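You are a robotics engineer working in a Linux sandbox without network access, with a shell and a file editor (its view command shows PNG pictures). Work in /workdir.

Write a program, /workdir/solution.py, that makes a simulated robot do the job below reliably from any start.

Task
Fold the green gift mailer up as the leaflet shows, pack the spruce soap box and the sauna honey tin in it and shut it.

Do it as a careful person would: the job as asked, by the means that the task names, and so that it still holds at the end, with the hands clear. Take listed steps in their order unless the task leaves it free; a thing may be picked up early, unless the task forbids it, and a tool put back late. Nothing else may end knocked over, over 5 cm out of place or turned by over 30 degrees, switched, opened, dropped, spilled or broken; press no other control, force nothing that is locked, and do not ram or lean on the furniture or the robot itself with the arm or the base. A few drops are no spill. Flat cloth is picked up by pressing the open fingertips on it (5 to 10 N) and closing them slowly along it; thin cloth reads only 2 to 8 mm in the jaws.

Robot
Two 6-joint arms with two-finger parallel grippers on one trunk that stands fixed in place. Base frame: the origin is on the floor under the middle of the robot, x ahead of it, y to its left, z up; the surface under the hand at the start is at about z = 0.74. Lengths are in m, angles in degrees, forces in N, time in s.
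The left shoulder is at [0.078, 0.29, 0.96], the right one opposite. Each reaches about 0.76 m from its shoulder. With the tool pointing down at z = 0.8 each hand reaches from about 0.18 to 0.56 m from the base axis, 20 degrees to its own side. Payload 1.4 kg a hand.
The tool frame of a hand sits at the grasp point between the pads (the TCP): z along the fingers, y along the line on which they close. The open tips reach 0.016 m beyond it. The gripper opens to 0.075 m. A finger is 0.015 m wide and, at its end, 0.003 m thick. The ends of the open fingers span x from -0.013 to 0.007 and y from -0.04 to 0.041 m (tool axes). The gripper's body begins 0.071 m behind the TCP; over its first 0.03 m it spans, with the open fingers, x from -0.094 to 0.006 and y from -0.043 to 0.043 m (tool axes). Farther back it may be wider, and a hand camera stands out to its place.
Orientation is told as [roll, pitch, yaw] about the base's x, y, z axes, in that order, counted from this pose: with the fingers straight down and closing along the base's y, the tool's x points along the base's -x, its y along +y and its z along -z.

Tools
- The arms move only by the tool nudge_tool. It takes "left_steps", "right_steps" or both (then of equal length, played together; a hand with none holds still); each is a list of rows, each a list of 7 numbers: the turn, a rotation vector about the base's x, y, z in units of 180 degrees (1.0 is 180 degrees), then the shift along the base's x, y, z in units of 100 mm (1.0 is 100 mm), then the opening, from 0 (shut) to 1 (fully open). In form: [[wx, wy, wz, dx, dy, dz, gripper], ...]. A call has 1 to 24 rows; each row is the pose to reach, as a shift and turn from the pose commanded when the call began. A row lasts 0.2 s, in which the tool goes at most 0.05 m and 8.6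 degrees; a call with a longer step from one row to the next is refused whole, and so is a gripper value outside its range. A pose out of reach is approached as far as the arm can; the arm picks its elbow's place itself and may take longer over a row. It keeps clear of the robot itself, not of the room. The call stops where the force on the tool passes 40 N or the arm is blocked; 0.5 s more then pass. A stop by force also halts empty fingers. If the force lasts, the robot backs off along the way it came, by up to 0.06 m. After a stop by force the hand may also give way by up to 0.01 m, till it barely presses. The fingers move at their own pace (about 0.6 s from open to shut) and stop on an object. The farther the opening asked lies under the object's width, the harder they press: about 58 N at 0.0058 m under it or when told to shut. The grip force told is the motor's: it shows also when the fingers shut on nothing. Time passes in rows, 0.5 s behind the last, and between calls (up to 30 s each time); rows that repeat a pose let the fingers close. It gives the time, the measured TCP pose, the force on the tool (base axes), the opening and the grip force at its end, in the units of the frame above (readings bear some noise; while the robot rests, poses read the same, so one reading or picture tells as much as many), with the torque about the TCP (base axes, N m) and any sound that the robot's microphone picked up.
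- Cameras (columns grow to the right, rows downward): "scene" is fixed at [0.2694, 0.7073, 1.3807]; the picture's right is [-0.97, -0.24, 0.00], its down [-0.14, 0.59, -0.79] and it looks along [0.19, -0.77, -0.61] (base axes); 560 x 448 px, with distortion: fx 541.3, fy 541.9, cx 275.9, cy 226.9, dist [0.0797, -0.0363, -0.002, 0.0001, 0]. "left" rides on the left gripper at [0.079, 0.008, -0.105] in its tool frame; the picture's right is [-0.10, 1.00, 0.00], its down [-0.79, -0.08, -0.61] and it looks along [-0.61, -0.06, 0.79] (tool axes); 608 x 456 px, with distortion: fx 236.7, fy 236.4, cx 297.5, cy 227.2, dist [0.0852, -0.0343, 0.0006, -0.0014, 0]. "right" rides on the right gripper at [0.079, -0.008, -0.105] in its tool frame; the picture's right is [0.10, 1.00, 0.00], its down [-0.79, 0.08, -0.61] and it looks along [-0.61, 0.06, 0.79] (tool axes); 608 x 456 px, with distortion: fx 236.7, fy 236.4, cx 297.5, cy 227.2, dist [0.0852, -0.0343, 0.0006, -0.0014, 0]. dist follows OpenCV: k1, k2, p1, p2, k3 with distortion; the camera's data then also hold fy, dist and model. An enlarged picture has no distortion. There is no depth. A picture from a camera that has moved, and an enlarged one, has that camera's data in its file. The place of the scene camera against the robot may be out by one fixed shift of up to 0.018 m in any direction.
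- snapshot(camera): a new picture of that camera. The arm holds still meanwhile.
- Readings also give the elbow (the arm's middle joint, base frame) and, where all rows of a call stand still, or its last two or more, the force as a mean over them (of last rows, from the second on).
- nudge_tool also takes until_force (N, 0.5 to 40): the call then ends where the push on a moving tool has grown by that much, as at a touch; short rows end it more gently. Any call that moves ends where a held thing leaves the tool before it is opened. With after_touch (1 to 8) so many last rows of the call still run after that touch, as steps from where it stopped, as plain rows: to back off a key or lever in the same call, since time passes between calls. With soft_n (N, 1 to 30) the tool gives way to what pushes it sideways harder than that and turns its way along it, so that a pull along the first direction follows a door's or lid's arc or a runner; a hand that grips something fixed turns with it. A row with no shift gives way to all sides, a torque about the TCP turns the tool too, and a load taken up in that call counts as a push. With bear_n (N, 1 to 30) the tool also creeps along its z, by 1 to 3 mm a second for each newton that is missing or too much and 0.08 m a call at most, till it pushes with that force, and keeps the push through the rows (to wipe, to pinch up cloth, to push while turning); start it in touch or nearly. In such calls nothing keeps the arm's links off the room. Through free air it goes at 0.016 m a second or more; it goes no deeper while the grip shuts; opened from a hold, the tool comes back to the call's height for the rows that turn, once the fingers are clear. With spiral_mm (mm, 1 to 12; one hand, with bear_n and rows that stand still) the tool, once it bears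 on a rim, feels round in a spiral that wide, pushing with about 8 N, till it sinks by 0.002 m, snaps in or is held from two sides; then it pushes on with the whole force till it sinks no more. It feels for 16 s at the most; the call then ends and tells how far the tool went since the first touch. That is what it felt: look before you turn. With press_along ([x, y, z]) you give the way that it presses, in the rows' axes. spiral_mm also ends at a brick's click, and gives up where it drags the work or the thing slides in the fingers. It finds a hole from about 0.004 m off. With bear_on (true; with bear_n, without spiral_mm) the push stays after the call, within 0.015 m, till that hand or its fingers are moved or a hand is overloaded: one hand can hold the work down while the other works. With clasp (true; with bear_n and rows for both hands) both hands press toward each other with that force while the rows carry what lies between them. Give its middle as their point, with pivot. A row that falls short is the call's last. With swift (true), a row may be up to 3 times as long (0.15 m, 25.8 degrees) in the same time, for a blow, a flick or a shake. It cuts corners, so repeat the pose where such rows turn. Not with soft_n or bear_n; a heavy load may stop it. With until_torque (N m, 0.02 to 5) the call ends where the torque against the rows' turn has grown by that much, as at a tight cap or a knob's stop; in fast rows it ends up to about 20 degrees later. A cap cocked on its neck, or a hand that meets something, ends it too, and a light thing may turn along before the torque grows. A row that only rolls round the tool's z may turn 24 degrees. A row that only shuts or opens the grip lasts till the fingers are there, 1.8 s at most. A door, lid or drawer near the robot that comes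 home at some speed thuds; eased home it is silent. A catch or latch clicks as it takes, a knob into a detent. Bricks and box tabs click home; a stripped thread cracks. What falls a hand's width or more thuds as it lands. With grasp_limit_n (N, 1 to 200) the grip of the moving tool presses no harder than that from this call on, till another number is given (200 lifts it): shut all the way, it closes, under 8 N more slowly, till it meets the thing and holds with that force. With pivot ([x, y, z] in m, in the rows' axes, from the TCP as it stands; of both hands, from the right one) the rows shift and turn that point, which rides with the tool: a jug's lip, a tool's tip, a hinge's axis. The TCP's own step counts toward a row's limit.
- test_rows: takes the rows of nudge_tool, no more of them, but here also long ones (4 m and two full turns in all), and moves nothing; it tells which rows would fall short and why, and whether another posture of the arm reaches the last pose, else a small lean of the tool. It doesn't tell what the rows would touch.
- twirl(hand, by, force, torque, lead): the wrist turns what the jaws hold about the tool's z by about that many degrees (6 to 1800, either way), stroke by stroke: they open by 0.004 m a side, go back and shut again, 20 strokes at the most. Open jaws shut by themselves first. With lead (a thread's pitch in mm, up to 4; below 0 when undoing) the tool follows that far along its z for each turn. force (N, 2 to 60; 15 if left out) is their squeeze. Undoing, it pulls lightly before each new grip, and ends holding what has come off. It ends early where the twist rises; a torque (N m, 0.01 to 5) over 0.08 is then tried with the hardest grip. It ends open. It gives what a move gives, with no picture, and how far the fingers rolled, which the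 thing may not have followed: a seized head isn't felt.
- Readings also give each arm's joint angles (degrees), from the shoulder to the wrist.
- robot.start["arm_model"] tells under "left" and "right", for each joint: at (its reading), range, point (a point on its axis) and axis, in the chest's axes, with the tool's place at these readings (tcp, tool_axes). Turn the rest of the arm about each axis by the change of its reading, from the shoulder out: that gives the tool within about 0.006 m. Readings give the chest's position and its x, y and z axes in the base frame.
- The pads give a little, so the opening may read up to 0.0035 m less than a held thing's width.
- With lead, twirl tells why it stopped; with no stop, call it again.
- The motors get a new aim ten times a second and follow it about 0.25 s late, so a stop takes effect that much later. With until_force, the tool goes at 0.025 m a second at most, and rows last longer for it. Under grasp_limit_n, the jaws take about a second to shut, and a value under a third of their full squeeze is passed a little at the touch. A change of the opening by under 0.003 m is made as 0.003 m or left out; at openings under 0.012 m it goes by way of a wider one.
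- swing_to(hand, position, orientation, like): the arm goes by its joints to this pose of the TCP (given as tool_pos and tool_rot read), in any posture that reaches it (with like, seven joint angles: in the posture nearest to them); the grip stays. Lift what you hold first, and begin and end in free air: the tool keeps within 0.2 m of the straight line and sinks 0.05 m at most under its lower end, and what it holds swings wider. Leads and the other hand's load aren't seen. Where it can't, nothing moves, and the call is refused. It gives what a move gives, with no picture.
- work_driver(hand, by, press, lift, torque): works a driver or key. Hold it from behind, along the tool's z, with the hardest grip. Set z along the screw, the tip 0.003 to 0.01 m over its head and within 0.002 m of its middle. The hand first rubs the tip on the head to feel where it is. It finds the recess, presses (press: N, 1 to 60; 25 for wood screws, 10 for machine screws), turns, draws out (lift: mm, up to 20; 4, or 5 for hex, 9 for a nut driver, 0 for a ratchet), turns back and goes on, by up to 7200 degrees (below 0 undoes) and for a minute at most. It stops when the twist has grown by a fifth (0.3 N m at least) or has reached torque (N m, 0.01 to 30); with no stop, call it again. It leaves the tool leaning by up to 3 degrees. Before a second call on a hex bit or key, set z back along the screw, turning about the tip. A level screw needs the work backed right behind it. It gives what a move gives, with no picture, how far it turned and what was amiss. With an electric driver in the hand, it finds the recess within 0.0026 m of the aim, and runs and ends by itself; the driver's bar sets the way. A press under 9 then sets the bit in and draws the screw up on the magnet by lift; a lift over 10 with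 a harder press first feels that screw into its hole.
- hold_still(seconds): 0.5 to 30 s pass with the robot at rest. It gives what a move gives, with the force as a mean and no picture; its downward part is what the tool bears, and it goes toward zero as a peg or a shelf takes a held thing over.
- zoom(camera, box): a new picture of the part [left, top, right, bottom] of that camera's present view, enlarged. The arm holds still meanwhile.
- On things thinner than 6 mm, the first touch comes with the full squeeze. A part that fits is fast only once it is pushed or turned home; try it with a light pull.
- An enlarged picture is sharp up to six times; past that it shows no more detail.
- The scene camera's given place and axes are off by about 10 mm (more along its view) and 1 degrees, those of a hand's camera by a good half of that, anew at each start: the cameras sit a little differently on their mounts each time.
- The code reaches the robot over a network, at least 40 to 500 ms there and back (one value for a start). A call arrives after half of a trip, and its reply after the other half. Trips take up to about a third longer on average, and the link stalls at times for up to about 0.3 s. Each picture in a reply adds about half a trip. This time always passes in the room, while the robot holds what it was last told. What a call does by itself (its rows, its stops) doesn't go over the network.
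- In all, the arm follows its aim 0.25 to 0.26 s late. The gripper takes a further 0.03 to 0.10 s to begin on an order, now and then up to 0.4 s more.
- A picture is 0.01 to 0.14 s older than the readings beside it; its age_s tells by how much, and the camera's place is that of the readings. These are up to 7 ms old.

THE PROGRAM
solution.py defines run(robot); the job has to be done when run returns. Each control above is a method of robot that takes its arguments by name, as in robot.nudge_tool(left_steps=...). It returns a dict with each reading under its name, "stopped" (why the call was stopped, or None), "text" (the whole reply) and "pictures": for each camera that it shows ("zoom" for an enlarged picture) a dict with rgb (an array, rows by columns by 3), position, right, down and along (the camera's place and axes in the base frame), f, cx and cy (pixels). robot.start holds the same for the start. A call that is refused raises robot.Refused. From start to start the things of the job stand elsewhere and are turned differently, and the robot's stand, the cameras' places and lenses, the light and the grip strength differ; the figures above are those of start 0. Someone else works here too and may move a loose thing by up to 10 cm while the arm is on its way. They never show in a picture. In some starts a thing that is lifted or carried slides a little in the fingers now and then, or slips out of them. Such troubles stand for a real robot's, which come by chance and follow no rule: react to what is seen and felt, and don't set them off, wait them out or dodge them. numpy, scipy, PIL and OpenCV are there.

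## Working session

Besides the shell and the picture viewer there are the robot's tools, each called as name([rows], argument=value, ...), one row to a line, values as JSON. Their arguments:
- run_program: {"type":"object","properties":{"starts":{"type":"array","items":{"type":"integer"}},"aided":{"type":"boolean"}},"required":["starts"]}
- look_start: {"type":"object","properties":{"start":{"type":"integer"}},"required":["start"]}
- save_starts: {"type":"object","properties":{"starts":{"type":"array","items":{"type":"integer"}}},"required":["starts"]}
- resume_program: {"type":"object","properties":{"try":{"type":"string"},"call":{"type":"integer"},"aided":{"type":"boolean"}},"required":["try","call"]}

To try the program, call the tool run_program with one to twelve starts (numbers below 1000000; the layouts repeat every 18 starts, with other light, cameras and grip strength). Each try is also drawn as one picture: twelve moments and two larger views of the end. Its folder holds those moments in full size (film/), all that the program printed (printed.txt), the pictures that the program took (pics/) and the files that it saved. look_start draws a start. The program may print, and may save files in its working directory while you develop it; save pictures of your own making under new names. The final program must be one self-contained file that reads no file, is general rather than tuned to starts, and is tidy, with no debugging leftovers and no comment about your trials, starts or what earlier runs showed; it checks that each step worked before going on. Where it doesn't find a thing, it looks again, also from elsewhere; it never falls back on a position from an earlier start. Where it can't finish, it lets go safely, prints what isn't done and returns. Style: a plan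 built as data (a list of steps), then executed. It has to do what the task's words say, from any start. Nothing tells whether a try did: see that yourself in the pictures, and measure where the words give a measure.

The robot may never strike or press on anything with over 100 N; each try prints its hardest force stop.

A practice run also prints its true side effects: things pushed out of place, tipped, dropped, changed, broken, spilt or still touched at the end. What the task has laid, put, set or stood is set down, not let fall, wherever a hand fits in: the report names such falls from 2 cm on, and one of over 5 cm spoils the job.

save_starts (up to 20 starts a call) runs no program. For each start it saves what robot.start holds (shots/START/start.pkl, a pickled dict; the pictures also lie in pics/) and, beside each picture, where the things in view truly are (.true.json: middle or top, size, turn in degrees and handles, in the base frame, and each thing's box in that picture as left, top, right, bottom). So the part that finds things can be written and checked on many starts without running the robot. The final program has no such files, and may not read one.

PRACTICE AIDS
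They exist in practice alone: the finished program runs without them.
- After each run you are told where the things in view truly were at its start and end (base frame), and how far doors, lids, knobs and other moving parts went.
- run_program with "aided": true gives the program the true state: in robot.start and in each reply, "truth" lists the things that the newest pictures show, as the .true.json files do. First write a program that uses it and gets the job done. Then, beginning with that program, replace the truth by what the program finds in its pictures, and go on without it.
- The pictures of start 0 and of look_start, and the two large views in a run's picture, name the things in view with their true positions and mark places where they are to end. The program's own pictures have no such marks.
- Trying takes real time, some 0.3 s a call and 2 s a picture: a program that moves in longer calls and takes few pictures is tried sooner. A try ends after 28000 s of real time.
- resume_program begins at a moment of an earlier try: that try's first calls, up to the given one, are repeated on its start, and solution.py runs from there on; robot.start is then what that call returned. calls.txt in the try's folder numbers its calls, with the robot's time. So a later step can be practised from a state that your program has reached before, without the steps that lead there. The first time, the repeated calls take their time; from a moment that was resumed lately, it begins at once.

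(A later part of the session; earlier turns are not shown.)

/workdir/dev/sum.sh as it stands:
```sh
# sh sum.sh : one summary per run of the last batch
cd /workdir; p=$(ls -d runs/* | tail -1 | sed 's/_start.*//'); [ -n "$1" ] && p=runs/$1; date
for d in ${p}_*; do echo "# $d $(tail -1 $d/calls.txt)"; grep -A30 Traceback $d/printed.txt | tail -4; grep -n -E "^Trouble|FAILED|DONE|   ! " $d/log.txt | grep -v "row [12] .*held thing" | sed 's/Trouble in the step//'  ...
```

run_program(starts=[26,21,18,20,24,28,29,30,33,35], aided=true)

```text
start 26: the program ran to its end; ended at 559 s after 429 calls; force stops 0; side effects: none; picture: runs/094_start26/film.png
truly, at the start (base frame, m): green gift mailer middle [0.216, -0.218, 0.741], turned -102.0 degrees; spruce soap box middle [0.29, 0.154, 0.753], turned -40.0 degrees; green gift mailer inside top [0.22, -0.219, 0.743], turned -102.0 degrees; sauna honey tin middle [0.355, 0.221, 0.753], turned -50.0 degrees; green gift mailer left inner wall middle [0.255, -0.036, 0.741], turned to 0.0 degrees (shut 90.0, open 0.0); green gift mailer left wall top middle [0.248, -0.069, 0.741], turned to 0.0 degrees (shut 90.0, open 0.0); small order tray middle [0.322, 0.186, 0.745], turned -44.0 degrees; green gift mailer back wall middle [0.299, -0.236, 0.741], turned to -0.0 degrees (shut 90.0, open 0.0); green gift mailer left outer wall middle [0.241, -0.102, 0.741], turned to -0.0 degrees (shut 90.0, open 0.0); green gift mailer left back ear middle [0.32, -0.13, 0.741], turned to 0.0 degrees (shut 90.0, open 0.0); green gift mailer left front ear middle [0.158, -0.094, 0.741], turned to -0.0 degrees (shut 90.0, open 0.0); green gift mailer lid middle [0.38, -0.254, 0.741], turned to -0.0 degrees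 (shut 90.0, open 0.0); green gift mailer left lid wing middle [0.401, -0.157, 0.741], turned to 0.0 degrees (shut 90.0, open 0.0); green gift mailer front wall middle [0.134, -0.2, 0.741], turned to 0.0 degrees (shut 90.0, open 0.0); green gift mailer right back ear middle [0.274, -0.342, 0.741], turned to 0.0 degrees (shut 90.0, open 0.0); green gift mailer right outer wall middle [0.191, -0.334, 0.741], turned to -0.0 degrees (shut 90.0, open 0.0)
truly, at the end (base frame, m): green gift mailer middle [0.397, -0.065, 0.741], turned -99.0 degrees; spruce soap box middle [0.399, -0.103, 0.752], turned -6.0 degrees; green gift mailer inside top [0.401, -0.066, 0.743], turned -99.0 degrees; sauna honey tin middle [0.403, -0.034, 0.752], turned -44.0 degrees; green gift mailer right wall top middle [0.384, -0.149, 0.803], turned to 79.9 degrees (shut 90.0, open 0.0); green gift mailer right outer wall middle [0.383, -0.153, 0.772], turned to 89.6 degrees (shut 90.0, open 0.0); green gift mailer right lid wing middle [0.386, -0.141, 0.778], turned to 90.9 degrees (shut 90.0, open 0.0); green gift mailer right inner wall middle [0.384, -0.146, 0.774], turned to 99.3 degrees (shut 90.0, open 0.0); green gift mailer lid middle [0.398, -0.065, 0.8], turned to 91.5 degrees (shut 90.0, open 0.0); green gift mailer left wall top middle [0.411, 0.019, 0.802], turned to 93.0 degrees (shut 90.0, open 0.0); small order tray middle [0.322, 0.186, 0.745], turned -44.0 degrees; green gift mailer tuck flap middle [0.347, -0.057, 0.771], turned to 88.1 degrees (shut 90.0, open 0.0); green gift mailer front wall middle [0.344, -0.057, 0.772], turned to 89.4 degrees (shut 90.0, open 0.0); green gift mailer left outer wall middle [0.412, 0.022, 0.772], turned to 89.6 degrees (shut 90.0,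 open 0.0); green gift mailer left inner wall middle [0.41, 0.015, 0.772], turned to 86.4 degrees (shut 90.0, open 0.0); green gift mailer left lid wing middle [0.411, 0.01, 0.778], turned to 90.4 degrees (shut 90.0, open 0.0)
truly, parts that move: green gift mailer left inner wall turns from 90 (shut) to 0 (open) degrees: 0 at the start, 0 to 111.2 on the way, 86.4 at the end; green gift mailer left wall top turns from 90 (shut) to 0 (open) degrees: 0 at the start, -0.2 to 99.2 on the way, 93 at the end; green gift mailer back wall turns from 90 (shut) to 0 (open) degrees: -0 at the start, -0 to 157.7 on the way, 91 at the end; green gift mailer left outer wall turns from 90 (shut) to 0 (open) degrees: -0 at the start, -0.1 to 90.6 on the way, 89.6 at the end; green gift mailer left back ear turns from 90 (shut) to 0 (open) degrees: 0 at the start, -54.7 to 164.3 on the way, 90 at the end; green gift mailer left front ear turns from 90 (shut) to 0 (open) degrees: -0 at the start, -53.8 to 169.9 on the way, 89.5 at the end; green gift mailer lid turns from 90 (shut) to 0 (open) degrees: -0 at the start, -11.2 to 91.5 on the way, 91.5 at the end; green gift mailer left lid wing turns from 90 (shut) to 0 (open) degrees: 0 at the start, -1.3 to 172 on the way, 90.4 at the end

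start 21: the program ran to its end; ended at 735 s after 486 calls; force stops 0; side effects: none; picture: runs/094_start21/film.png
truly, at the start (base frame, m): green gift mailer middle [0.271, -0.176, 0.741], turned -124.0 degrees; spruce soap box middle [0.436, 0.217, 0.753], turned 150.0 degrees; green gift mailer inside top [0.275, -0.178, 0.743], turned -124.0 degrees; sauna honey tin middle [0.383, 0.141, 0.753], turned 140.0 degrees; green gift mailer left outer wall middle [0.338, -0.077, 0.741], turned to -0.0 degrees (shut 90.0, open 0.0); green gift mailer back wall middle [0.342, -0.223, 0.741], turned to -0.0 degrees (shut 90.0, open 0.0); green gift mailer front wall middle [0.201, -0.129, 0.741], turned to 0.0 degrees (shut 90.0, open 0.0); green gift mailer left back ear middle [0.401, -0.132, 0.741], turned to 0.0 degrees (shut 90.0, open 0.0); water jug middle [0.385, 0.67, 0.912], turned -70.0 degrees; green gift mailer left front ear middle [0.263, -0.039, 0.741], turned to -0.0 degrees (shut 90.0, open 0.0); green gift mailer left wall top middle [0.357, -0.049, 0.741], turned to 0.0 degrees (shut 90.0, open 0.0); green gift mailer left inner wall middle [0.375, -0.021, 0.741], turned to 0.0 degrees (shut 90.0, open 0.0); green gift mailer right outer wall middle [0.205, -0.275, 0.741], turned to -0.0 degrees (shut 90.0, open 0.0); green gift mailer right back ear middle [0.28, -0.312, 0.741], turned to 0.0 degrees (shut 90.0, open 0.0); green gift mailer lid middle [0.41, -0.269, 0.741], turned to -0.0 degrees (shut 90.0, open 0.0); green gift mailer left lid wing middle [0.466, -0.187, 0.741], turned to 0.0 degrees (shut 90.0, open 0.0)
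truly, at the end (base frame, m): green gift mailer middle [0.381, -0.064, 0.741], turned -98.0 degrees; spruce soap box middle [0.388, -0.1, 0.752], turned 172.0 degrees; green gift mailer inside top [0.385, -0.065, 0.743], turned -98.0 degrees; sauna honey tin middle [0.387, -0.029, 0.752], turned 157.0 degrees; green gift mailer right wall top middle [0.369, -0.149, 0.803], turned to 80.0 degrees (shut 90.0, open 0.0); green gift mailer right outer wall middle [0.369, -0.152, 0.772], turned to 89.6 degrees (shut 90.0, open 0.0); green gift mailer right inner wall middle [0.37, -0.145, 0.774], turned to 99.3 degrees (shut 90.0, open 0.0); green gift mailer right lid wing middle [0.372, -0.139, 0.778], turned to 93.5 degrees (shut 90.0, open 0.0); small order tray middle [0.41, 0.181, 0.745], turned 146.0 degrees; green gift mailer left wall top middle [0.393, 0.02, 0.803], turned to 82.3 degrees (shut 90.0, open 0.0); green gift mailer lid middle [0.382, -0.064, 0.8], turned to 91.5 degrees (shut 90.0, open 0.0); green gift mailer left outer wall middle [0.394, 0.023, 0.772], turned to 89.6 degrees (shut 90.0, open 0.0); green gift mailer left front ear middle [0.363, 0.024, 0.771], turned to 89.5 degrees (shut 90.0, open 0.0); green gift mailer left inner wall middle [0.393, 0.016, 0.773], turned to 96.9 degrees (shut 90.0, open 0.0); green gift mailer left lid wing middle [0.393, 0.011, 0.778], turned to 91.9 degrees (shut 90.0, open 0.0); green gift mailer tuck flap middle [0.33, -0.057, 0.771], turned to 88.1 degrees (shut 90.0, open 0.0)
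truly, parts that move: green gift mailer left outer wall turns from 90 (shut) to 0 (open) degrees: -0 at the start, -0.1 to 91.2 on the way, 89.6 at the end; green gift mailer back wall turns from 90 (shut) to 0 (open) degrees: -0 at the start, -0 to 158.3 on the way, 91 at the end; green gift mailer front wall turns from 90 (shut) to 0 (open) degrees: 0 at the start, 0 to 162.5 on the way, 89.4 at the end; green gift mailer left back ear turns from 90 (shut) to 0 (open) degrees: 0 at the start, -57.2 to 160 on the way, 89.5 at the end; green gift mailer left front ear turns from 90 (shut) to 0 (open) degrees: -0 at the start, -72.7 to 165.6 on the way, 89.5 at the end; green gift mailer left wall top turns from 90 (shut) to 0 (open) degrees: 0 at the start, -0.3 to 93.5 on the way, 82.3 at the end; green gift mailer left inner wall turns from 90 (shut) to 0 (open) degrees: 0 at the start, 0 to 111.5 on the way, 96.9 at the end; green gift mailer right outer wall turns from 90 (shut) to 0 (open) degrees: -0 at the start, -0 to 90.4 on the way, 89.6 at the end

start 18: the program ran to its end; ended at 622 s after 455 calls; force stops 0; side effects: none; picture: runs/094_start18/film.png
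truly, at the start (base frame, m): green gift mailer middle [0.276, -0.104, 0.741], turned -76.0 degrees; spruce soap box middle [0.388, 0.231, 0.753], turned 119.0 degrees; green gift mailer inside top [0.28, -0.103, 0.743], turned -76.0 degrees; sauna honey tin middle [0.304, 0.191, 0.753], turned 109.0 degrees; small order tray middle [0.348, 0.212, 0.745], turned 115.0 degrees; green gift mailer back wall middle [0.358, -0.084, 0.741], turned to -0.0 degrees (shut 90.0, open 0.0); green gift mailer left back ear middle [0.331, 0.021, 0.741], turned to 0.0 degrees (shut 90.0, open 0.0); green gift mailer lid middle [0.439, -0.064, 0.741], turned to -0.0 degrees (shut 90.0, open 0.0); green gift mailer left outer wall middle [0.248, 0.011, 0.741], turned to -0.0 degrees (shut 90.0, open 0.0); green gift mailer right back ear middle [0.383, -0.19, 0.741], turned to 0.0 degrees (shut 90.0, open 0.0); green gift mailer front wall middle [0.194, -0.124, 0.741], turned to 0.0 degrees (shut 90.0, open 0.0); green gift mailer left lid wing middle [0.415, 0.032, 0.741], turned to 0.0 degrees (shut 90.0, open 0.0); green gift mailer right outer wall middle [0.305, -0.22, 0.741], turned to -0.0 degrees (shut 90.0, open 0.0); green gift mailer left wall top middle [0.24, 0.044, 0.741], turned to 0.0 degrees (shut 90.0, open 0.0); green gift mailer right lid wing middle [0.463, -0.161, 0.741], turned to 0.0 degrees (shut 90.0, open 0.0); green gift mailer left inner wall middle [0.232, 0.076, 0.741], turned to 0.0 degrees (shut 90.0, open 0.0)
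truly, at the end (base frame, m): green gift mailer middle [0.39, -0.06, 0.741], turned -98.0 degrees; spruce soap box middle [0.397, -0.095, 0.752], turned 171.0 degrees; green gift mailer inside top [0.394, -0.061, 0.743], turned -98.0 degrees; sauna honey tin middle [0.394, -0.026, 0.752], turned 152.0 degrees; green gift mailer right wall top middle [0.378, -0.145, 0.803], turned to 79.9 degrees (shut 90.0, open 0.0); green gift mailer right outer wall middle [0.377, -0.148, 0.772], turned to 89.6 degrees (shut 90.0, open 0.0); green gift mailer right lid wing middle [0.38, -0.136, 0.778], turned to 91.7 degrees (shut 90.0, open 0.0); green gift mailer right inner wall middle [0.379, -0.141, 0.774], turned to 99.4 degrees (shut 90.0, open 0.0); small order tray middle [0.353, 0.213, 0.745], turned 117.0 degrees; green gift mailer left wall top middle [0.403, 0.024, 0.802], turned to 92.9 degrees (shut 90.0, open 0.0); green gift mailer lid middle [0.391, -0.061, 0.8], turned to 91.5 degrees (shut 90.0, open 0.0); green gift mailer left outer wall middle [0.403, 0.027, 0.772], turned to 89.6 degrees (shut 90.0, open 0.0); green gift mailer left inner wall middle [0.402, 0.02, 0.772], turned to 86.5 degrees (shut 90.0, open 0.0); green gift mailer left lid wing middle [0.402, 0.014, 0.778], turned to 93.1 degrees (shut 90.0, open 0.0); green gift mailer tuck flap middle [0.34, -0.053, 0.771], turned to 88.1 degrees (shut 90.0, open 0.0); green gift mailer front wall middle [0.337, -0.053, 0.772], turned to 89.4 degrees (shut 90.0, open 0.0)
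truly, parts that move: green gift mailer back wall turns from 90 (shut) to 0 (open) degrees: -0 at the start, -0 to 162.7 on the way, 91 at the end; green gift mailer left back ear turns from 90 (shut) to 0 (open) degrees: 0 at the start, -74.3 to 164.9 on the way, 90 at the end; green gift mailer lid turns from 90 (shut) to 0 (open) degrees: -0 at the start, -9.7 to 91.5 on the way, 91.5 at the end; green gift mailer left outer wall turns from 90 (shut) to 0 (open) degrees: -0 at the start, -0 to 90.5 on the way, 89.6 at the end; green gift mailer right back ear turns from 90 (shut) to 0 (open) degrees: 0 at the start, -74.3 to 164.7 on the way, 89.5 at the end; green gift mailer front wall turns from 90 (shut) to 0 (open) degrees: 0 at the start, 0 to 158.1 on the way, 89.4 at the end; green gift mailer left lid wing turns from 90 (shut) to 0 (open) degrees: 0 at the start, -1.4 to 172 on the way, 93.1 at the end; green gift mailer right outer wall turns from 90 (shut) to 0 (open) degrees: -0 at the start, -0.1 to 90.5 on the way, 89.6 at the end

start 20: the program ran to its end; ended at 604 s after 441 calls; force stops 0; side effects: none; picture: runs/094_start20/film.png
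truly, at the start (base frame, m): green gift mailer middle [0.302, -0.144, 0.741], turned -89.0 degrees; spruce soap box middle [0.436, 0.164, 0.753], turned 46.0 degrees; green gift mailer inside top [0.306, -0.144, 0.743], turned -89.0 degrees; sauna honey tin middle [0.374, 0.233, 0.753], turned 36.0 degrees; green gift mailer front wall middle [0.218, -0.146, 0.741], turned to -0.0 degrees (shut 90.0, open 0.0); green gift mailer back wall middle [0.387, -0.142, 0.741], turned to -0.0 degrees (shut 90.0, open 0.0); green gift mailer left outer wall middle [0.299, -0.025, 0.741], turned to -0.0 degrees (shut 90.0, open 0.0); green gift mailer right outer wall middle [0.305, -0.263, 0.741], turned to -0.0 degrees (shut 90.0, open 0.0); green gift mailer left front ear middle [0.216, -0.038, 0.741], turned to -0.0 degrees (shut 90.0, open 0.0); green gift mailer left back ear middle [0.382, -0.033, 0.741], turned to 0.0 degrees (shut 90.0, open 0.0); green gift mailer right front ear middle [0.222, -0.255, 0.741], turned to -0.0 degrees (shut 90.0, open 0.0); green gift mailer right back ear middle [0.388, -0.251, 0.741], turned to 0.0 degrees (shut 90.0, open 0.0); green gift mailer left wall top middle [0.298, 0.009, 0.741], turned to 0.0 degrees (shut 90.0, open 0.0); green gift mailer right wall top middle [0.306, -0.297, 0.741], turned to 0.0 degrees (shut 90.0, open 0.0); green gift mailer lid middle [0.469, -0.14, 0.741], turned to -0.0 degrees (shut 90.0, open 0.0); green gift mailer left inner wall middle [0.297, 0.042, 0.741], turned to 0.0 degrees (shut 90.0, open 0.0)
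truly, at the end (base frame, m): green gift mailer middle [0.38, -0.064, 0.741], turned -98.0 degrees; spruce soap box middle [0.387, -0.103, 0.752], turned -8.0 degrees; green gift mailer inside top [0.384, -0.064, 0.743], turned -98.0 degrees; sauna honey tin middle [0.388, -0.03, 0.752], turned 39.0 degrees; green gift mailer right wall top middle [0.369, -0.148, 0.803], turned to 80.0 degrees (shut 90.0, open 0.0); green gift mailer right outer wall middle [0.368, -0.152, 0.772], turned to 89.6 degrees (shut 90.0, open 0.0); green gift mailer right inner wall middle [0.369, -0.144, 0.774], turned to 99.2 degrees (shut 90.0, open 0.0); green gift mailer right lid wing middle [0.372, -0.137, 0.778], turned to 99.5 degrees (shut 90.0, open 0.0); small order tray middle [0.406, 0.198, 0.745], turned 43.0 degrees; green gift mailer left wall top middle [0.392, 0.021, 0.802], turned to 93.7 degrees (shut 90.0, open 0.0); green gift mailer lid middle [0.381, -0.064, 0.8], turned to 91.5 degrees (shut 90.0, open 0.0); green gift mailer left outer wall middle [0.392, 0.024, 0.772], turned to 89.6 degrees (shut 90.0, open 0.0); green gift mailer left inner wall middle [0.391, 0.017, 0.772], turned to 85.6 degrees (shut 90.0, open 0.0); green gift mailer tuck flap middle [0.329, -0.057, 0.771], turned to 88.1 degrees (shut 90.0, open 0.0); green gift mailer front wall middle [0.327, -0.056, 0.772], turned to 89.4 degrees (shut 90.0, open 0.0); green gift mailer left lid wing middle [0.392, 0.011, 0.778], turned to 93.2 degrees (shut 90.0, open 0.0)
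truly, parts that move: green gift mailer front wall turns from 90 (shut) to 0 (open) degrees: -0 at the start, -0 to 159 on the way, 89.4 at the end; green gift mailer back wall turns from 90 (shut) to 0 (open) degrees: -0 at the start, -0 to 163.2 on the way, 91 at the end; green gift mailer left outer wall turns from 90 (shut) to 0 (open) degrees: -0 at the start, -0.1 to 90.5 on the way, 89.6 at the end; green gift mailer right outer wall turns from 90 (shut) to 0 (open) degrees: -0 at the start, -0 to 90.4 on the way, 89.6 at the end; green gift mailer left front ear turns from 90 (shut) to 0 (open) degrees: -0 at the start, -56.7 to 172 on the way, 89.5 at the end; green gift mailer left back ear turns from 90 (shut) to 0 (open) degrees: 0 at the start, -77.3 to 166.1 on the way, 90 at the end; green gift mailer right front ear turns from 90 (shut) to 0 (open) degrees: -0 at the start, -56.7 to 165.4 on the way, 89.5 at the end; green gift mailer right back ear turns from 90 (shut) to 0 (open) degrees: 0 at the start, -77.3 to 165.5 on the way, 89.5 at the end

start 24: the program ran to its end; ended at 548 s after 458 calls; force stops 0; side effects: none; picture: runs/094_start24/film.png
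truly, at the start (base frame, m): green gift mailer middle [0.256, -0.075, 0.741], turned -86.0 degrees; spruce soap box middle [0.312, 0.234, 0.753], turned 23.0 degrees; green gift mailer inside top [0.26, -0.075, 0.743], turned -86.0 degrees; sauna honey tin middle [0.282, 0.322, 0.753], turned 13.0 degrees; green gift mailer back wall middle [0.34, -0.069, 0.741], turned to -0.0 degrees (shut 90.0, open 0.0); green gift mailer left outer wall middle [0.247, 0.043, 0.741], turned to -0.0 degrees (shut 90.0, open 0.0); green gift mailer front wall middle [0.172, -0.082, 0.741], turned to 0.0 degrees (shut 90.0, open 0.0); green gift mailer left back ear middle [0.33, 0.039, 0.741], turned to 0.0 degrees (shut 90.0, open 0.0); green gift mailer left front ear middle [0.164, 0.027, 0.741], turned to -0.0 degrees (shut 90.0, open 0.0); green gift mailer left wall top middle [0.244, 0.077, 0.741], turned to 0.0 degrees (shut 90.0, open 0.0); small order tray middle [0.297, 0.277, 0.745], turned 19.0 degrees; green gift mailer right outer wall middle [0.265, -0.194, 0.741], turned to -0.0 degrees (shut 90.0, open 0.0); green gift mailer right back ear middle [0.347, -0.177, 0.741], turned to 0.0 degrees (shut 90.0, open 0.0); green gift mailer lid middle [0.423, -0.063, 0.741], turned to -0.0 degrees (shut 90.0, open 0.0); green gift mailer right front ear middle [0.181, -0.19, 0.741], turned to -0.0 degrees (shut 90.0, open 0.0); green gift mailer left inner wall middle [0.241, 0.11, 0.741], turned to 0.0 degrees (shut 90.0, open 0.0)
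truly, at the end (base frame, m): green gift mailer middle [0.396, -0.064, 0.741], turned -100.0 degrees; spruce soap box middle [0.401, -0.103, 0.752], turned -10.0 degrees; green gift mailer inside top [0.4, -0.065, 0.743], turned -100.0 degrees; sauna honey tin middle [0.405, -0.032, 0.752], turned 66.0 degrees; green gift mailer right wall top middle [0.382, -0.148, 0.803], turned to 80.0 degrees (shut 90.0, open 0.0); green gift mailer right outer wall middle [0.382, -0.151, 0.772], turned to 89.6 degrees (shut 90.0, open 0.0); green gift mailer right lid wing middle [0.385, -0.14, 0.778], turned to 90.6 degrees (shut 90.0, open 0.0); green gift mailer right inner wall middle [0.383, -0.144, 0.774], turned to 99.2 degrees (shut 90.0, open 0.0); green gift mailer left wall top middle [0.41, 0.02, 0.802], turned to 93.0 degrees (shut 90.0, open 0.0); green gift mailer lid middle [0.397, -0.064, 0.8], turned to 91.5 degrees (shut 90.0, open 0.0); green gift mailer left outer wall middle [0.411, 0.023, 0.772], turned to 89.6 degrees (shut 90.0, open 0.0); green gift mailer left inner wall middle [0.41, 0.016, 0.772], turned to 86.3 degrees (shut 90.0, open 0.0); green gift mailer left lid wing middle [0.41, 0.012, 0.778], turned to 90.1 degrees (shut 90.0, open 0.0); green gift mailer tuck flap middle [0.346, -0.056, 0.771], turned to 88.1 degrees (shut 90.0, open 0.0); green gift mailer front wall middle [0.343, -0.055, 0.772], turned to 89.4 degrees (shut 90.0, open 0.0); green gift mailer back wall middle [0.449, -0.073, 0.772], turned to 91.0 degrees (shut 90.0, open 0.0)
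truly, parts that move: green gift mailer back wall turns from 90 (shut) to 0 (open) degrees: -0 at the start, -0 to 161.8 on the way, 91 at the end; green gift mailer left outer wall turns from 90 (shut) to 0 (open) degrees: -0 at the start, -0.1 to 90.7 on the way, 89.6 at the end; green gift mailer front wall turns from 90 (shut) to 0 (open) degrees: 0 at the start, 0 to 156 on the way, 89.4 at the end; green gift mailer left back ear turns from 90 (shut) to 0 (open) degrees: 0 at the start, -68.2 to 164.6 on the way, 90 at the end; green gift mailer left front ear turns from 90 (shut) to 0 (open) degrees: -0 at the start, -46.5 to 167.8 on the way, 90 at the end; green gift mailer left wall top turns from 90 (shut) to 0 (open) degrees: 0 at the start, -0.2 to 98.8 on the way, 93 at the end; green gift mailer right outer wall turns from 90 (shut) to 0 (open) degrees: -0 at the start, -0 to 90.5 on the way, 89.6 at the end; green gift mailer right back ear turns from 90 (shut) to 0 (open) degrees: 0 at the start, -68.2 to 168.5 on the way, 89.5 at the end

start 28: the program ran to its end; ended at 345 s after 297 calls; force stops 0; side effects: none; picture: runs/094_start28/film.png
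truly, at the start (base frame, m): green gift mailer middle [0.305, -0.172, 0.741], turned -117.0 degrees; spruce soap box middle [0.327, 0.246, 0.753], turned -124.0 degrees; green gift mailer inside top [0.308, -0.174, 0.743], turned -117.0 degrees; sauna honey tin middle [0.399, 0.188, 0.753], turned -134.0 degrees; water jug middle [0.385, 0.72, 0.912], turned -70.0 degrees; green gift mailer front wall middle [0.229, -0.134, 0.741], turned to 0.0 degrees (shut 90.0, open 0.0); green gift mailer back wall middle [0.38, -0.21, 0.741], turned to -0.0 degrees (shut 90.0, open 0.0); green gift mailer left outer wall middle [0.358, -0.065, 0.741], turned to -0.0 degrees (shut 90.0, open 0.0); green gift mailer left front ear middle [0.279, -0.037, 0.741], turned to -0.0 degrees (shut 90.0, open 0.0); green gift mailer right outer wall middle [0.251, -0.278, 0.741], turned to -0.0 degrees (shut 90.0, open 0.0); green gift mailer right front ear middle [0.182, -0.232, 0.741], turned to -0.0 degrees (shut 90.0, open 0.0); green gift mailer left back ear middle [0.428, -0.112, 0.741], turned to 0.0 degrees (shut 90.0, open 0.0); green gift mailer left wall top middle [0.373, -0.035, 0.741], turned to 0.0 degrees (shut 90.0, open 0.0); green gift mailer right back ear middle [0.33, -0.306, 0.741], turned to 0.0 degrees (shut 90.0, open 0.0); green gift mailer right wall top middle [0.236, -0.308, 0.741], turned to 0.0 degrees (shut 90.0, open 0.0); green gift mailer left inner wall middle [0.388, -0.005, 0.741], turned to 0.0 degrees (shut 90.0, open 0.0)
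truly, at the end (base frame, m): green gift mailer middle [0.413, -0.125, 0.741], turned -98.0 degrees; spruce soap box middle [0.327, 0.246, 0.753], turned -124.0 degrees; sauna honey tin middle [0.399, 0.188, 0.753], turned -134.0 degrees; green gift mailer right front ear middle [0.369, -0.205, 0.773], turned to 87.6 degrees (shut 90.0, open 0.0); green gift mailer right outer wall middle [0.397, -0.243, 0.742], turned to 0.0 degrees (shut 90.0, open 0.0); green gift mailer right back ear middle [0.433, -0.215, 0.772], turned to 85.7 degrees (shut 90.0, open 0.0); green gift mailer front wall middle [0.357, -0.117, 0.772], turned to 85.1 degrees (shut 90.0, open 0.0); green gift mailer left front ear middle [0.393, -0.035, 0.773], turned to 87.1 degrees (shut 90.0, open 0.0); green gift mailer right wall top middle [0.392, -0.276, 0.742], turned to -0.2 degrees (shut 90.0, open 0.0); green gift mailer right lid wing middle [0.462, -0.232, 0.855], turned to 0.1 degrees (shut 90.0, open 0.0); green gift mailer right inner wall middle [0.387, -0.309, 0.742], turned to 0.2 degrees (shut 90.0, open 0.0); green gift mailer left lid wing middle [0.491, -0.035, 0.855], turned to -1.5 degrees (shut 90.0, open 0.0); green gift mailer left back ear middle [0.459, -0.04, 0.772], turned to 77.5 degrees (shut 90.0, open 0.0); green gift mailer lid middle [0.476, -0.134, 0.855], turned to -1.2 degrees (shut 90.0, open 0.0); green gift mailer left outer wall middle [0.43, -0.007, 0.742], turned to 0.1 degrees (shut 90.0, open 0.0); green gift mailer left wall top middle [0.435, 0.027, 0.742], turned to -0.2 degrees (shut 90.0, open 0.0)
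truly, parts that move: green gift mailer front wall turns from 90 (shut) to 0 (open) degrees: 0 at the start, -0.1 to 152.3 on the way, 85.1 at the end; green gift mailer back wall turns from 90 (shut) to 0 (open) degrees: -0 at the start, -0 to 155.9 on the way, 85.7 at the end; green gift mailer left outer wall turns from 90 (shut) to 0 (open) degrees: -0 at the start, -0 to 2.6 on the way, 0.1 at the end; green gift mailer left front ear turns from 90 (shut) to 0 (open) degrees: -0 at the start, -34.3 to 168.4 on the way, 87.1 at the end; green gift mailer right outer wall turns from 90 (shut) to 0 (open) degrees: -0 at the start, -0 to 2.6 on the way, 0 at the end; green gift mailer right front ear turns from 90 (shut) to 0 (open) degrees: -0 at the start, -34.3 to 170.2 on the way, 87.6 at the end; green gift mailer left back ear turns from 90 (shut) to 0 (open) degrees: 0 at the start, -47.4 to 153.3 on the way, 77.5 at the end; green gift mailer left wall top turns from 90 (shut) to 0 (open) degrees: 0 at the start, -0.2 to 1.2 on the way, -0.2 at the end

start 29: the program ran to its end; ended at 569 s after 478 calls; force stops 0; side effects: none; picture: runs/094_start29/film.png
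truly, at the start (base frame, m): green gift mailer middle [0.372, -0.132, 0.741], turned -99.0 degrees; spruce soap box middle [0.311, 0.17, 0.753], turned -54.0 degrees; green gift mailer inside top [0.376, -0.132, 0.743], turned -99.0 degrees; sauna honey tin middle [0.39, 0.219, 0.753], turned -64.0 degrees; small order tray middle [0.349, 0.193, 0.745], turned -58.0 degrees; green gift mailer front wall middle [0.289, -0.118, 0.741], turned to 0.0 degrees (shut 90.0, open 0.0); green gift mailer left inner wall middle [0.402, 0.052, 0.741], turned to 0.0 degrees (shut 90.0, open 0.0); green gift mailer right front ear middle [0.272, -0.225, 0.741], turned to -0.0 degrees (shut 90.0, open 0.0); green gift mailer left wall top middle [0.397, 0.019, 0.741], turned to 0.0 degrees (shut 90.0, open 0.0); green gift mailer left front ear middle [0.308, -0.011, 0.741], turned to -0.0 degrees (shut 90.0, open 0.0); green gift mailer right outer wall middle [0.352, -0.249, 0.741], turned to -0.0 degrees (shut 90.0, open 0.0); green gift mailer left outer wall middle [0.391, -0.014, 0.741], turned to -0.0 degrees (shut 90.0, open 0.0); green gift mailer back wall middle [0.455, -0.146, 0.741], turned to -0.0 degrees (shut 90.0, open 0.0); green gift mailer right wall top middle [0.346, -0.282, 0.741], turned to 0.0 degrees (shut 90.0, open 0.0); green gift mailer right back ear middle [0.436, -0.253, 0.741], turned to 0.0 degrees (shut 90.0, open 0.0); green gift mailer left back ear middle [0.472, -0.038, 0.741], turned to 0.0 degrees (shut 90.0, open 0.0)
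truly, at the end (base frame, m): green gift mailer middle [0.384, -0.083, 0.741], turned -102.0 degrees; spruce soap box middle [0.389, -0.117, 0.752], turned -12.0 degrees; green gift mailer inside top [0.388, -0.084, 0.743], turned -102.0 degrees; sauna honey tin middle [0.391, -0.047, 0.752], turned -57.0 degrees; green gift mailer right wall top middle [0.366, -0.166, 0.803], turned to 80.8 degrees (shut 90.0, open 0.0); green gift mailer right outer wall middle [0.365, -0.169, 0.772], turned to 89.6 degrees (shut 90.0, open 0.0); green gift mailer right inner wall middle [0.367, -0.162, 0.774], turned to 98.4 degrees (shut 90.0, open 0.0); green gift mailer right lid wing middle [0.37, -0.155, 0.778], turned to 99.5 degrees (shut 90.0, open 0.0); small order tray middle [0.35, 0.193, 0.745], turned -58.0 degrees; green gift mailer left wall top middle [0.403, 0.0, 0.803], turned to 86.6 degrees (shut 90.0, open 0.0); green gift mailer lid middle [0.385, -0.083, 0.8], turned to 91.5 degrees (shut 90.0, open 0.0); green gift mailer left outer wall middle [0.403, 0.004, 0.772], turned to 89.6 degrees (shut 90.0, open 0.0); green gift mailer left inner wall middle [0.402, -0.003, 0.773], turned to 93.7 degrees (shut 90.0, open 0.0); green gift mailer left lid wing middle [0.402, -0.008, 0.778], turned to 89.8 degrees (shut 90.0, open 0.0); green gift mailer tuck flap middle [0.334, -0.072, 0.771], turned to 88.1 degrees (shut 90.0, open 0.0); green gift mailer front wall middle [0.331, -0.071, 0.772], turned to 89.4 degrees (shut 90.0, open 0.0)
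truly, parts that move: green gift mailer front wall turns from 90 (shut) to 0 (open) degrees: 0 at the start, -0.1 to 155.9 on the way, 89.4 at the end; green gift mailer left inner wall turns from 90 (shut) to 0 (open) degrees: 0 at the start, 0 to 111.1 on the way, 93.7 at the end; green gift mailer right front ear turns from 90 (shut) to 0 (open) degrees: -0 at the start, -45.4 to 168.3 on the way, 89.5 at the end; green gift mailer left wall top turns from 90 (shut) to 0 (open) degrees: 0 at the start, -0.3 to 99.3 on the way, 86.6 at the end; green gift mailer left front ear turns from 90 (shut) to 0 (open) degrees: -0 at the start, -45.4 to 166.2 on the way, 89.5 at the end; green gift mailer right outer wall turns from 90 (shut) to 0 (open) degrees: -0 at the start, -0 to 90.4 on the way, 89.6 at the end; green gift mailer left outer wall turns from 90 (shut) to 0 (open) degrees: -0 at the start, -0.1 to 90.5 on the way, 89.6 at the end; green gift mailer back wall turns from 90 (shut) to 0 (open) degrees: -0 at the start, -0 to 161.8 on the way, 91 at the end

start 30: the program ran to its end; ended at 577 s after 484 calls; force stops 0; side effects: none; picture: runs/094_start30/film.png
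truly, at the start (base frame, m): green gift mailer middle [0.388, -0.031, 0.741], turned -112.0 degrees; spruce soap box middle [0.525, 0.338, 0.753], turned -114.0 degrees; green gift mailer inside top [0.392, -0.033, 0.743], turned -112.0 degrees; sauna honey tin middle [0.608, 0.294, 0.753], turned -124.0 degrees; green gift mailer right inner wall middle [0.318, -0.204, 0.741], turned to 0.0 degrees (shut 90.0, open 0.0); green gift mailer right wall top middle [0.33, -0.173, 0.741], turned to 0.0 degrees (shut 90.0, open 0.0); green gift mailer right outer wall middle [0.343, -0.142, 0.741], turned to -0.0 degrees (shut 90.0, open 0.0); green gift mailer right back ear middle [0.424, -0.163, 0.741], turned to 0.0 degrees (shut 90.0, open 0.0); green gift mailer right front ear middle [0.27, -0.101, 0.741], turned to -0.0 degrees (shut 90.0, open 0.0); green gift mailer right lid wing middle [0.506, -0.187, 0.741], turned to 0.0 degrees (shut 90.0, open 0.0); red t-shirt middle [0.603, -0.621, 0.772], its own corners (two of the hem, then the upper outer ends) [[0.524, -0.625, 0.741], [0.596, -0.617, 0.741], [0.652, -0.719, 0.741], [0.548, -0.544, 0.741]], the middle of its top edge [0.687, -0.643, 0.745], 21% lying open; green gift mailer back wall middle [0.466, -0.063, 0.741], turned to -0.0 degrees (shut 90.0, open 0.0)
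truly, at the end (base frame, m): green gift mailer middle [0.402, -0.072, 0.741], turned -100.0 degrees; spruce soap box middle [0.408, -0.108, 0.752], turned 170.0 degrees; green gift mailer inside top [0.406, -0.072, 0.743], turned -100.0 degrees; sauna honey tin middle [0.411, -0.039, 0.752], turned -134.0 degrees; green gift mailer right wall top middle [0.387, -0.156, 0.803], turned to 80.7 degrees (shut 90.0, open 0.0); green gift mailer right outer wall middle [0.387, -0.159, 0.772], turned to 89.6 degrees (shut 90.0, open 0.0); green gift mailer right lid wing middle [0.39, -0.148, 0.778], turned to 90.4 degrees (shut 90.0, open 0.0); green gift mailer right inner wall middle [0.388, -0.152, 0.774], turned to 98.6 degrees (shut 90.0, open 0.0); green gift mailer left wall top middle [0.416, 0.012, 0.803], turned to 84.9 degrees (shut 90.0, open 0.0); green gift mailer lid middle [0.402, -0.072, 0.8], turned to 91.5 degrees (shut 90.0, open 0.0); green gift mailer left outer wall middle [0.417, 0.016, 0.772], turned to 89.6 degrees (shut 90.0, open 0.0); green gift mailer left inner wall middle [0.416, 0.009, 0.773], turned to 94.4 degrees (shut 90.0, open 0.0); green gift mailer left lid wing middle [0.416, 0.003, 0.778], turned to 92.6 degrees (shut 90.0, open 0.0); green gift mailer tuck flap middle [0.351, -0.063, 0.771], turned to 88.1 degrees (shut 90.0, open 0.0); green gift mailer front wall middle [0.348, -0.062, 0.772], turned to 89.4 degrees (shut 90.0, open 0.0); green gift mailer back wall middle [0.455, -0.081, 0.772], turned to 91.0 degrees (shut 90.0, open 0.0)
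truly, parts that move: green gift mailer right inner wall turns from 90 (shut) to 0 (open) degrees: 0 at the start, 0 to 108.7 on the way, 98.6 at the end; green gift mailer right wall top turns from 90 (shut) to 0 (open) degrees: 0 at the start, -0.3 to 99.2 on the way, 80.7 at the end; green gift mailer right outer wall turns from 90 (shut) to 0 (open) degrees: -0 at the start, -0 to 90.4 on the way, 89.6 at the end; green gift mailer right back ear turns from 90 (shut) to 0 (open) degrees: 0 at the start, -51.6 to 169.9 on the way, 89.5 at the end; green gift mailer right front ear turns from 90 (shut) to 0 (open) degrees: -0 at the start, -48.5 to 166.8 on the way, 89.5 at the end; green gift mailer right lid wing turns from 90 (shut) to 0 (open) degrees: 0 at the start, 0 to 172 on the way, 90.4 at the end; green gift mailer back wall turns from 90 (shut) to 0 (open) degrees: -0 at the start, -0 to 157.1 on the way, 91 at the end; green gift mailer left inner wall turns from 90 (shut) to 0 (open) degrees: 0 at the start, 0 to 112.1 on the way, 94.4 at the end

start 33: the program ran to its end; ended at 423 s after 364 calls; force stops 0; side effects: none; picture: runs/094_start33/film.png
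truly, at the start (base frame, m): green gift mailer middle [0.429, -0.151, 0.741], turned -126.0 degrees; spruce soap box middle [0.507, 0.226, 0.753], turned 101.0 degrees; green gift mailer inside top [0.432, -0.154, 0.743], turned -126.0 degrees; sauna honey tin middle [0.415, 0.214, 0.753], turned 91.0 degrees; green gift mailer front wall middle [0.36, -0.103, 0.741], turned to 0.0 degrees (shut 90.0, open 0.0); green gift mailer right front ear middle [0.298, -0.192, 0.741], turned to -0.0 degrees (shut 90.0, open 0.0); green gift mailer right outer wall middle [0.36, -0.248, 0.741], turned to -0.0 degrees (shut 90.0, open 0.0); green gift mailer left front ear middle [0.424, -0.015, 0.741], turned to -0.0 degrees (shut 90.0, open 0.0); water jug middle [0.485, 0.72, 0.912], turned -70.0 degrees; green gift mailer right wall top middle [0.34, -0.276, 0.741], turned to 0.0 degrees (shut 90.0, open 0.0); green gift mailer right inner wall middle [0.321, -0.303, 0.741], turned to 0.0 degrees (shut 90.0, open 0.0); green gift mailer left outer wall middle [0.498, -0.055, 0.741], turned to -0.0 degrees (shut 90.0, open 0.0); green gift mailer back wall middle [0.498, -0.201, 0.741], turned to -0.0 degrees (shut 90.0, open 0.0); green gift mailer right back ear middle [0.434, -0.288, 0.741], turned to 0.0 degrees (shut 90.0, open 0.0); green gift mailer left wall top middle [0.518, -0.027, 0.741], turned to 0.0 degrees (shut 90.0, open 0.0); green gift mailer left back ear middle [0.56, -0.111, 0.741], turned to 0.0 degrees (shut 90.0, open 0.0)
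truly, at the end (base frame, m): green gift mailer middle [0.407, -0.111, 0.741], turned -103.0 degrees; spruce soap box middle [0.507, 0.226, 0.753], turned 101.0 degrees; green gift mailer inside top [0.411, -0.112, 0.743], turned -103.0 degrees; sauna honey tin middle [0.415, 0.214, 0.753], turned 91.0 degrees; green gift mailer right front ear middle [0.357, -0.188, 0.771], turned to 84.9 degrees (shut 90.0, open 0.0); green gift mailer right outer wall middle [0.379, -0.227, 0.742], turned to 0.1 degrees (shut 90.0, open 0.0); green gift mailer right back ear middle [0.419, -0.203, 0.773], turned to 85.0 degrees (shut 90.0, open 0.0); green gift mailer front wall middle [0.354, -0.098, 0.772], turned to 90.0 degrees (shut 90.0, open 0.0); green gift mailer right wall top middle [0.371, -0.26, 0.742], turned to -0.1 degrees (shut 90.0, open 0.0); green gift mailer right lid wing middle [0.449, -0.223, 0.855], turned to 0.1 degrees (shut 90.0, open 0.0); green gift mailer left wall top middle [0.427, -0.028, 0.804], turned to 71.9 degrees (shut 90.0, open 0.0); green gift mailer right inner wall middle [0.364, -0.292, 0.742], turned to 0.1 degrees (shut 90.0, open 0.0); green gift mailer left front ear middle [0.397, -0.021, 0.771], turned to 89.5 degrees (shut 90.0, open 0.0); green gift mailer left inner wall middle [0.426, -0.032, 0.775], turned to 107.1 degrees (shut 90.0, open 0.0); green gift mailer left outer wall middle [0.428, -0.025, 0.772], turned to 89.8 degrees (shut 90.0, open 0.0); green gift mailer left lid wing middle [0.496, -0.03, 0.855], turned to -1.4 degrees (shut 90.0, open 0.0)
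truly, parts that move: green gift mailer front wall turns from 90 (shut) to 0 (open) degrees: 0 at the start, 0 to 157.4 on the way, 90 at the end; green gift mailer right front ear turns from 90 (shut) to 0 (open) degrees: -0 at the start, -49.6 to 165.8 on the way, 84.9 at the end; green gift mailer right outer wall turns from 90 (shut) to 0 (open) degrees: -0 at the start, -0 to 2.4 on the way, 0.1 at the end; green gift mailer left front ear turns from 90 (shut) to 0 (open) degrees: -0 at the start, -49.6 to 168.4 on the way, 89.5 at the end; green gift mailer right wall top turns from 90 (shut) to 0 (open) degrees: 0 at the start, -0.2 to 0.2 on the way, -0.1 at the end; green gift mailer right inner wall turns from 90 (shut) to 0 (open) degrees: 0 at the start, 0 to 0.2 on the way, 0.1 at the end; green gift mailer left outer wall turns from 90 (shut) to 0 (open) degrees: -0 at the start, -0.1 to 90.7 on the way, 89.8 at the end; green gift mailer back wall turns from 90 (shut) to 0 (open) degrees: -0 at the start, -0 to 159.5 on the way, 83.8 at the end

start 35: the program ran to its end; ended at 548 s after 446 calls; force stops 0; side effects: none; picture: runs/094_start35/film.png
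truly, at the start (base frame, m): green gift mailer middle [0.384, -0.171, 0.741], turned -88.0 degrees; spruce soap box middle [0.391, 0.143, 0.753], turned -112.0 degrees; green gift mailer inside top [0.388, -0.171, 0.743], turned -88.0 degrees; sauna honey tin middle [0.474, 0.103, 0.753], turned -122.0 degrees; water jug middle [0.485, 0.67, 0.912], turned -70.0 degrees; green gift mailer front wall middle [0.3, -0.174, 0.741], turned to 0.0 degrees (shut 90.0, open 0.0); green gift mailer left front ear middle [0.297, -0.065, 0.741], turned to -0.0 degrees (shut 90.0, open 0.0); green gift mailer right front ear middle [0.304, -0.283, 0.741], turned to -0.0 degrees (shut 90.0, open 0.0); green gift mailer left outer wall middle [0.379, -0.052, 0.741], turned to -0.0 degrees (shut 90.0, open 0.0); green gift mailer right outer wall middle [0.388, -0.29, 0.741], turned to -0.0 degrees (shut 90.0, open 0.0); green gift mailer left wall top middle [0.378, -0.018, 0.741], turned to 0.0 degrees (shut 90.0, open 0.0); green gift mailer back wall middle [0.468, -0.168, 0.741], turned to -0.0 degrees (shut 90.0, open 0.0); green gift mailer left inner wall middle [0.377, 0.015, 0.741], turned to 0.0 degrees (shut 90.0, open 0.0); green gift mailer right wall top middle [0.389, -0.324, 0.741], turned to 0.0 degrees (shut 90.0, open 0.0); green gift mailer left back ear middle [0.463, -0.06, 0.741], turned to 0.0 degrees (shut 90.0, open 0.0); green gift mailer right back ear middle [0.471, -0.277, 0.741], turned to 0.0 degrees (shut 90.0, open 0.0)
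truly, at the end (base frame, m): green gift mailer middle [0.4, -0.074, 0.741], turned -101.0 degrees; spruce soap box middle [0.402, -0.112, 0.752], turned -11.0 degrees; green gift mailer inside top [0.404, -0.075, 0.743], turned -101.0 degrees; sauna honey tin middle [0.406, -0.04, 0.752], turned -108.0 degrees; green gift mailer right wall top middle [0.384, -0.158, 0.803], turned to 80.7 degrees (shut 90.0, open 0.0); green gift mailer right outer wall middle [0.383, -0.161, 0.772], turned to 89.6 degrees (shut 90.0, open 0.0); green gift mailer right lid wing middle [0.387, -0.149, 0.778], turned to 92.7 degrees (shut 90.0, open 0.0); green gift mailer right inner wall middle [0.384, -0.154, 0.774], turned to 98.5 degrees (shut 90.0, open 0.0); small order tray middle [0.431, 0.124, 0.745], turned -116.0 degrees; green gift mailer left wall top middle [0.415, 0.01, 0.803], turned to 89.4 degrees (shut 90.0, open 0.0); green gift mailer lid middle [0.4, -0.074, 0.8], turned to 91.5 degrees (shut 90.0, open 0.0); green gift mailer left outer wall middle [0.416, 0.013, 0.772], turned to 89.5 degrees (shut 90.0, open 0.0); green gift mailer left inner wall middle [0.415, 0.006, 0.773], turned to 89.9 degrees (shut 90.0, open 0.0); green gift mailer tuck flap middle [0.349, -0.065, 0.771], turned to 88.1 degrees (shut 90.0, open 0.0); green gift mailer front wall middle [0.346, -0.064, 0.772], turned to 89.4 degrees (shut 90.0, open 0.0); green gift mailer left lid wing middle [0.415, 0.0, 0.778], turned to 92.5 degrees (shut 90.0, open 0.0)
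truly, parts that move: green gift mailer front wall turns from 90 (shut) to 0 (open) degrees: 0 at the start, 0 to 152.9 on the way, 89.4 at the end; green gift mailer left front ear turns from 90 (shut) to 0 (open) degrees: -0 at the start, -35.8 to 166.7 on the way, 89.5 at the end; green gift mailer right front ear turns from 90 (shut) to 0 (open) degrees: -0 at the start, -35.8 to 168.3 on the way, 89.5 at the end; green gift mailer left outer wall turns from 90 (shut) to 0 (open) degrees: -0 at the start, -0.1 to 91.2 on the way, 89.5 at the end; green gift mailer right outer wall turns from 90 (shut) to 0 (open) degrees: -0 at the start, -0 to 90.4 on the way, 89.6 at the end; green gift mailer left wall top turns from 90 (shut) to 0 (open) degrees: 0 at the start, -0.2 to 93.1 on the way, 89.4 at the end; green gift mailer back wall turns from 90 (shut) to 0 (open) degrees: -0 at the start, -0 to 162.2 on the way, 91 at the end; green gift mailer left inner wall turns from 90 (shut) to 0 (open) degrees: 0 at the start, 0 to 113 on the way, 89.9 at the end
```

```bash
cd /workdir/dev; sh sum.sh
```

```text
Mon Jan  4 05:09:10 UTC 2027
# runs/094_start18 455 621.5 s zoom
430:DONE
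 B=91 F=90 lbe=90 lfe=90 li=87 lo=90 lt=93 lw=93 L=90 rbe=89 rfe=89 ri=101 ro=90 rt=80 rw=92 T=90 391,-61,0,-9,0
# runs/094_start20 441 604.1 s zoom
420:DONE
 B=91 F=89 lbe=90 lfe=91 li=86 lo=90 lt=95 lw=94 L=92 rbe=90 rfe=90 ri=100 ro=90 rt=80 rw=100 T=88 378,-65,0,-7,0
# runs/094_start21 486 734.4 s zoom
218: "roll the left side over its ears": the finger has stuck on the wall.
457:DONE
 B=91 F=90 lbe=90 lfe=90 li=98 lo=90 lt=82 lw=92 L=92 rbe=89 rfe=90 ri=101 ro=89 rt=80 rw=94 T=88 381,-64,0,-8,0
# runs/094_start24 458 548.3 s zoom
432:DONE
 B=91 F=90 lbe=89 lfe=90 li=88 lo=90 lt=93 lw=90 L=92 rbe=90 rfe=90 ri=100 ro=90 rt=80 rw=91 T=88 396,-64,0,-10,0
# runs/094_start26 429 558.7 s zoom
408:DONE
 B=91 F=90 lbe=90 lfe=90 li=86 lo=90 lt=94 lw=91 L=90 rbe=90 rfe=90 ri=101 ro=90 rt=80 rw=91 T=90 398,-65,0,-9,0
# runs/094_start28 297 345.0 s zoom
198: "set the back wall square": the back wall leans back.
217: "set the back wall square": the back wall leans back.
236: "set the back wall square": the back wall leans back.
255: "set the back wall square": the back wall leans back.
260:FAILED 11 set the back wall square
 B=72 F=90 lbe=78 lfe=89 lo=0 L=0 rbe=86 rfe=89 ro=1 412,-131,1,-13,0
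# runs/094_start29 478 569.2 s zoom
325:   ! stopped in row 6 (left hand): the held thing left the tool; the commanded pose is now the measured one []
327: "pack the sauna honey tin": the sauna honey tin has left the jaws.
456:DONE
 B=91 F=91 lbe=90 lfe=90 li=94 lo=90 lt=86 lw=90 L=92 rbe=89 rfe=90 ri=100 ro=89 rt=81 rw=100 T=88 382,-84,0,-12,0
# runs/094_start30 484 576.5 s zoom
220: "roll the left side over its ears": the finger has stuck on the wall.
456:DONE
 B=89 F=90 lbe=91 lfe=89 li=95 lo=90 lt=85 lw=93 L=91 rbe=90 rfe=90 ri=100 ro=90 rt=80 rw=91 T=89 402,-72,0,-10,0
# runs/094_start33 364 423.1 s zoom
201: "roll the left side over its ears": the left tabs have not clicked home.
245: "roll the left side over its ears": the left tabs have not clicked home.
288: "roll the left side over its ears": the left tabs have not clicked home.
334: "roll the left side over its ears": the left tabs have not clicked home.
339:FAILED 13 roll the left side over its ears
 B=88 F=90 lbe=80 lfe=88 lo=-0 L=0 rbe=86 rfe=86 ro=0 406,-92,1,-12,0
# runs/094_start35 446 547.6 s zoom
196: "roll the left side over its ears": the finger has stuck on the wall.
425:DONE
 B=91 F=90 lbe=89 lfe=89 li=90 lo=90 lt=90 lw=93 L=90 rbe=90 rfe=90 ri=100 ro=90 rt=81 rw=93 T=90 398,-75,0,-10,0
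```

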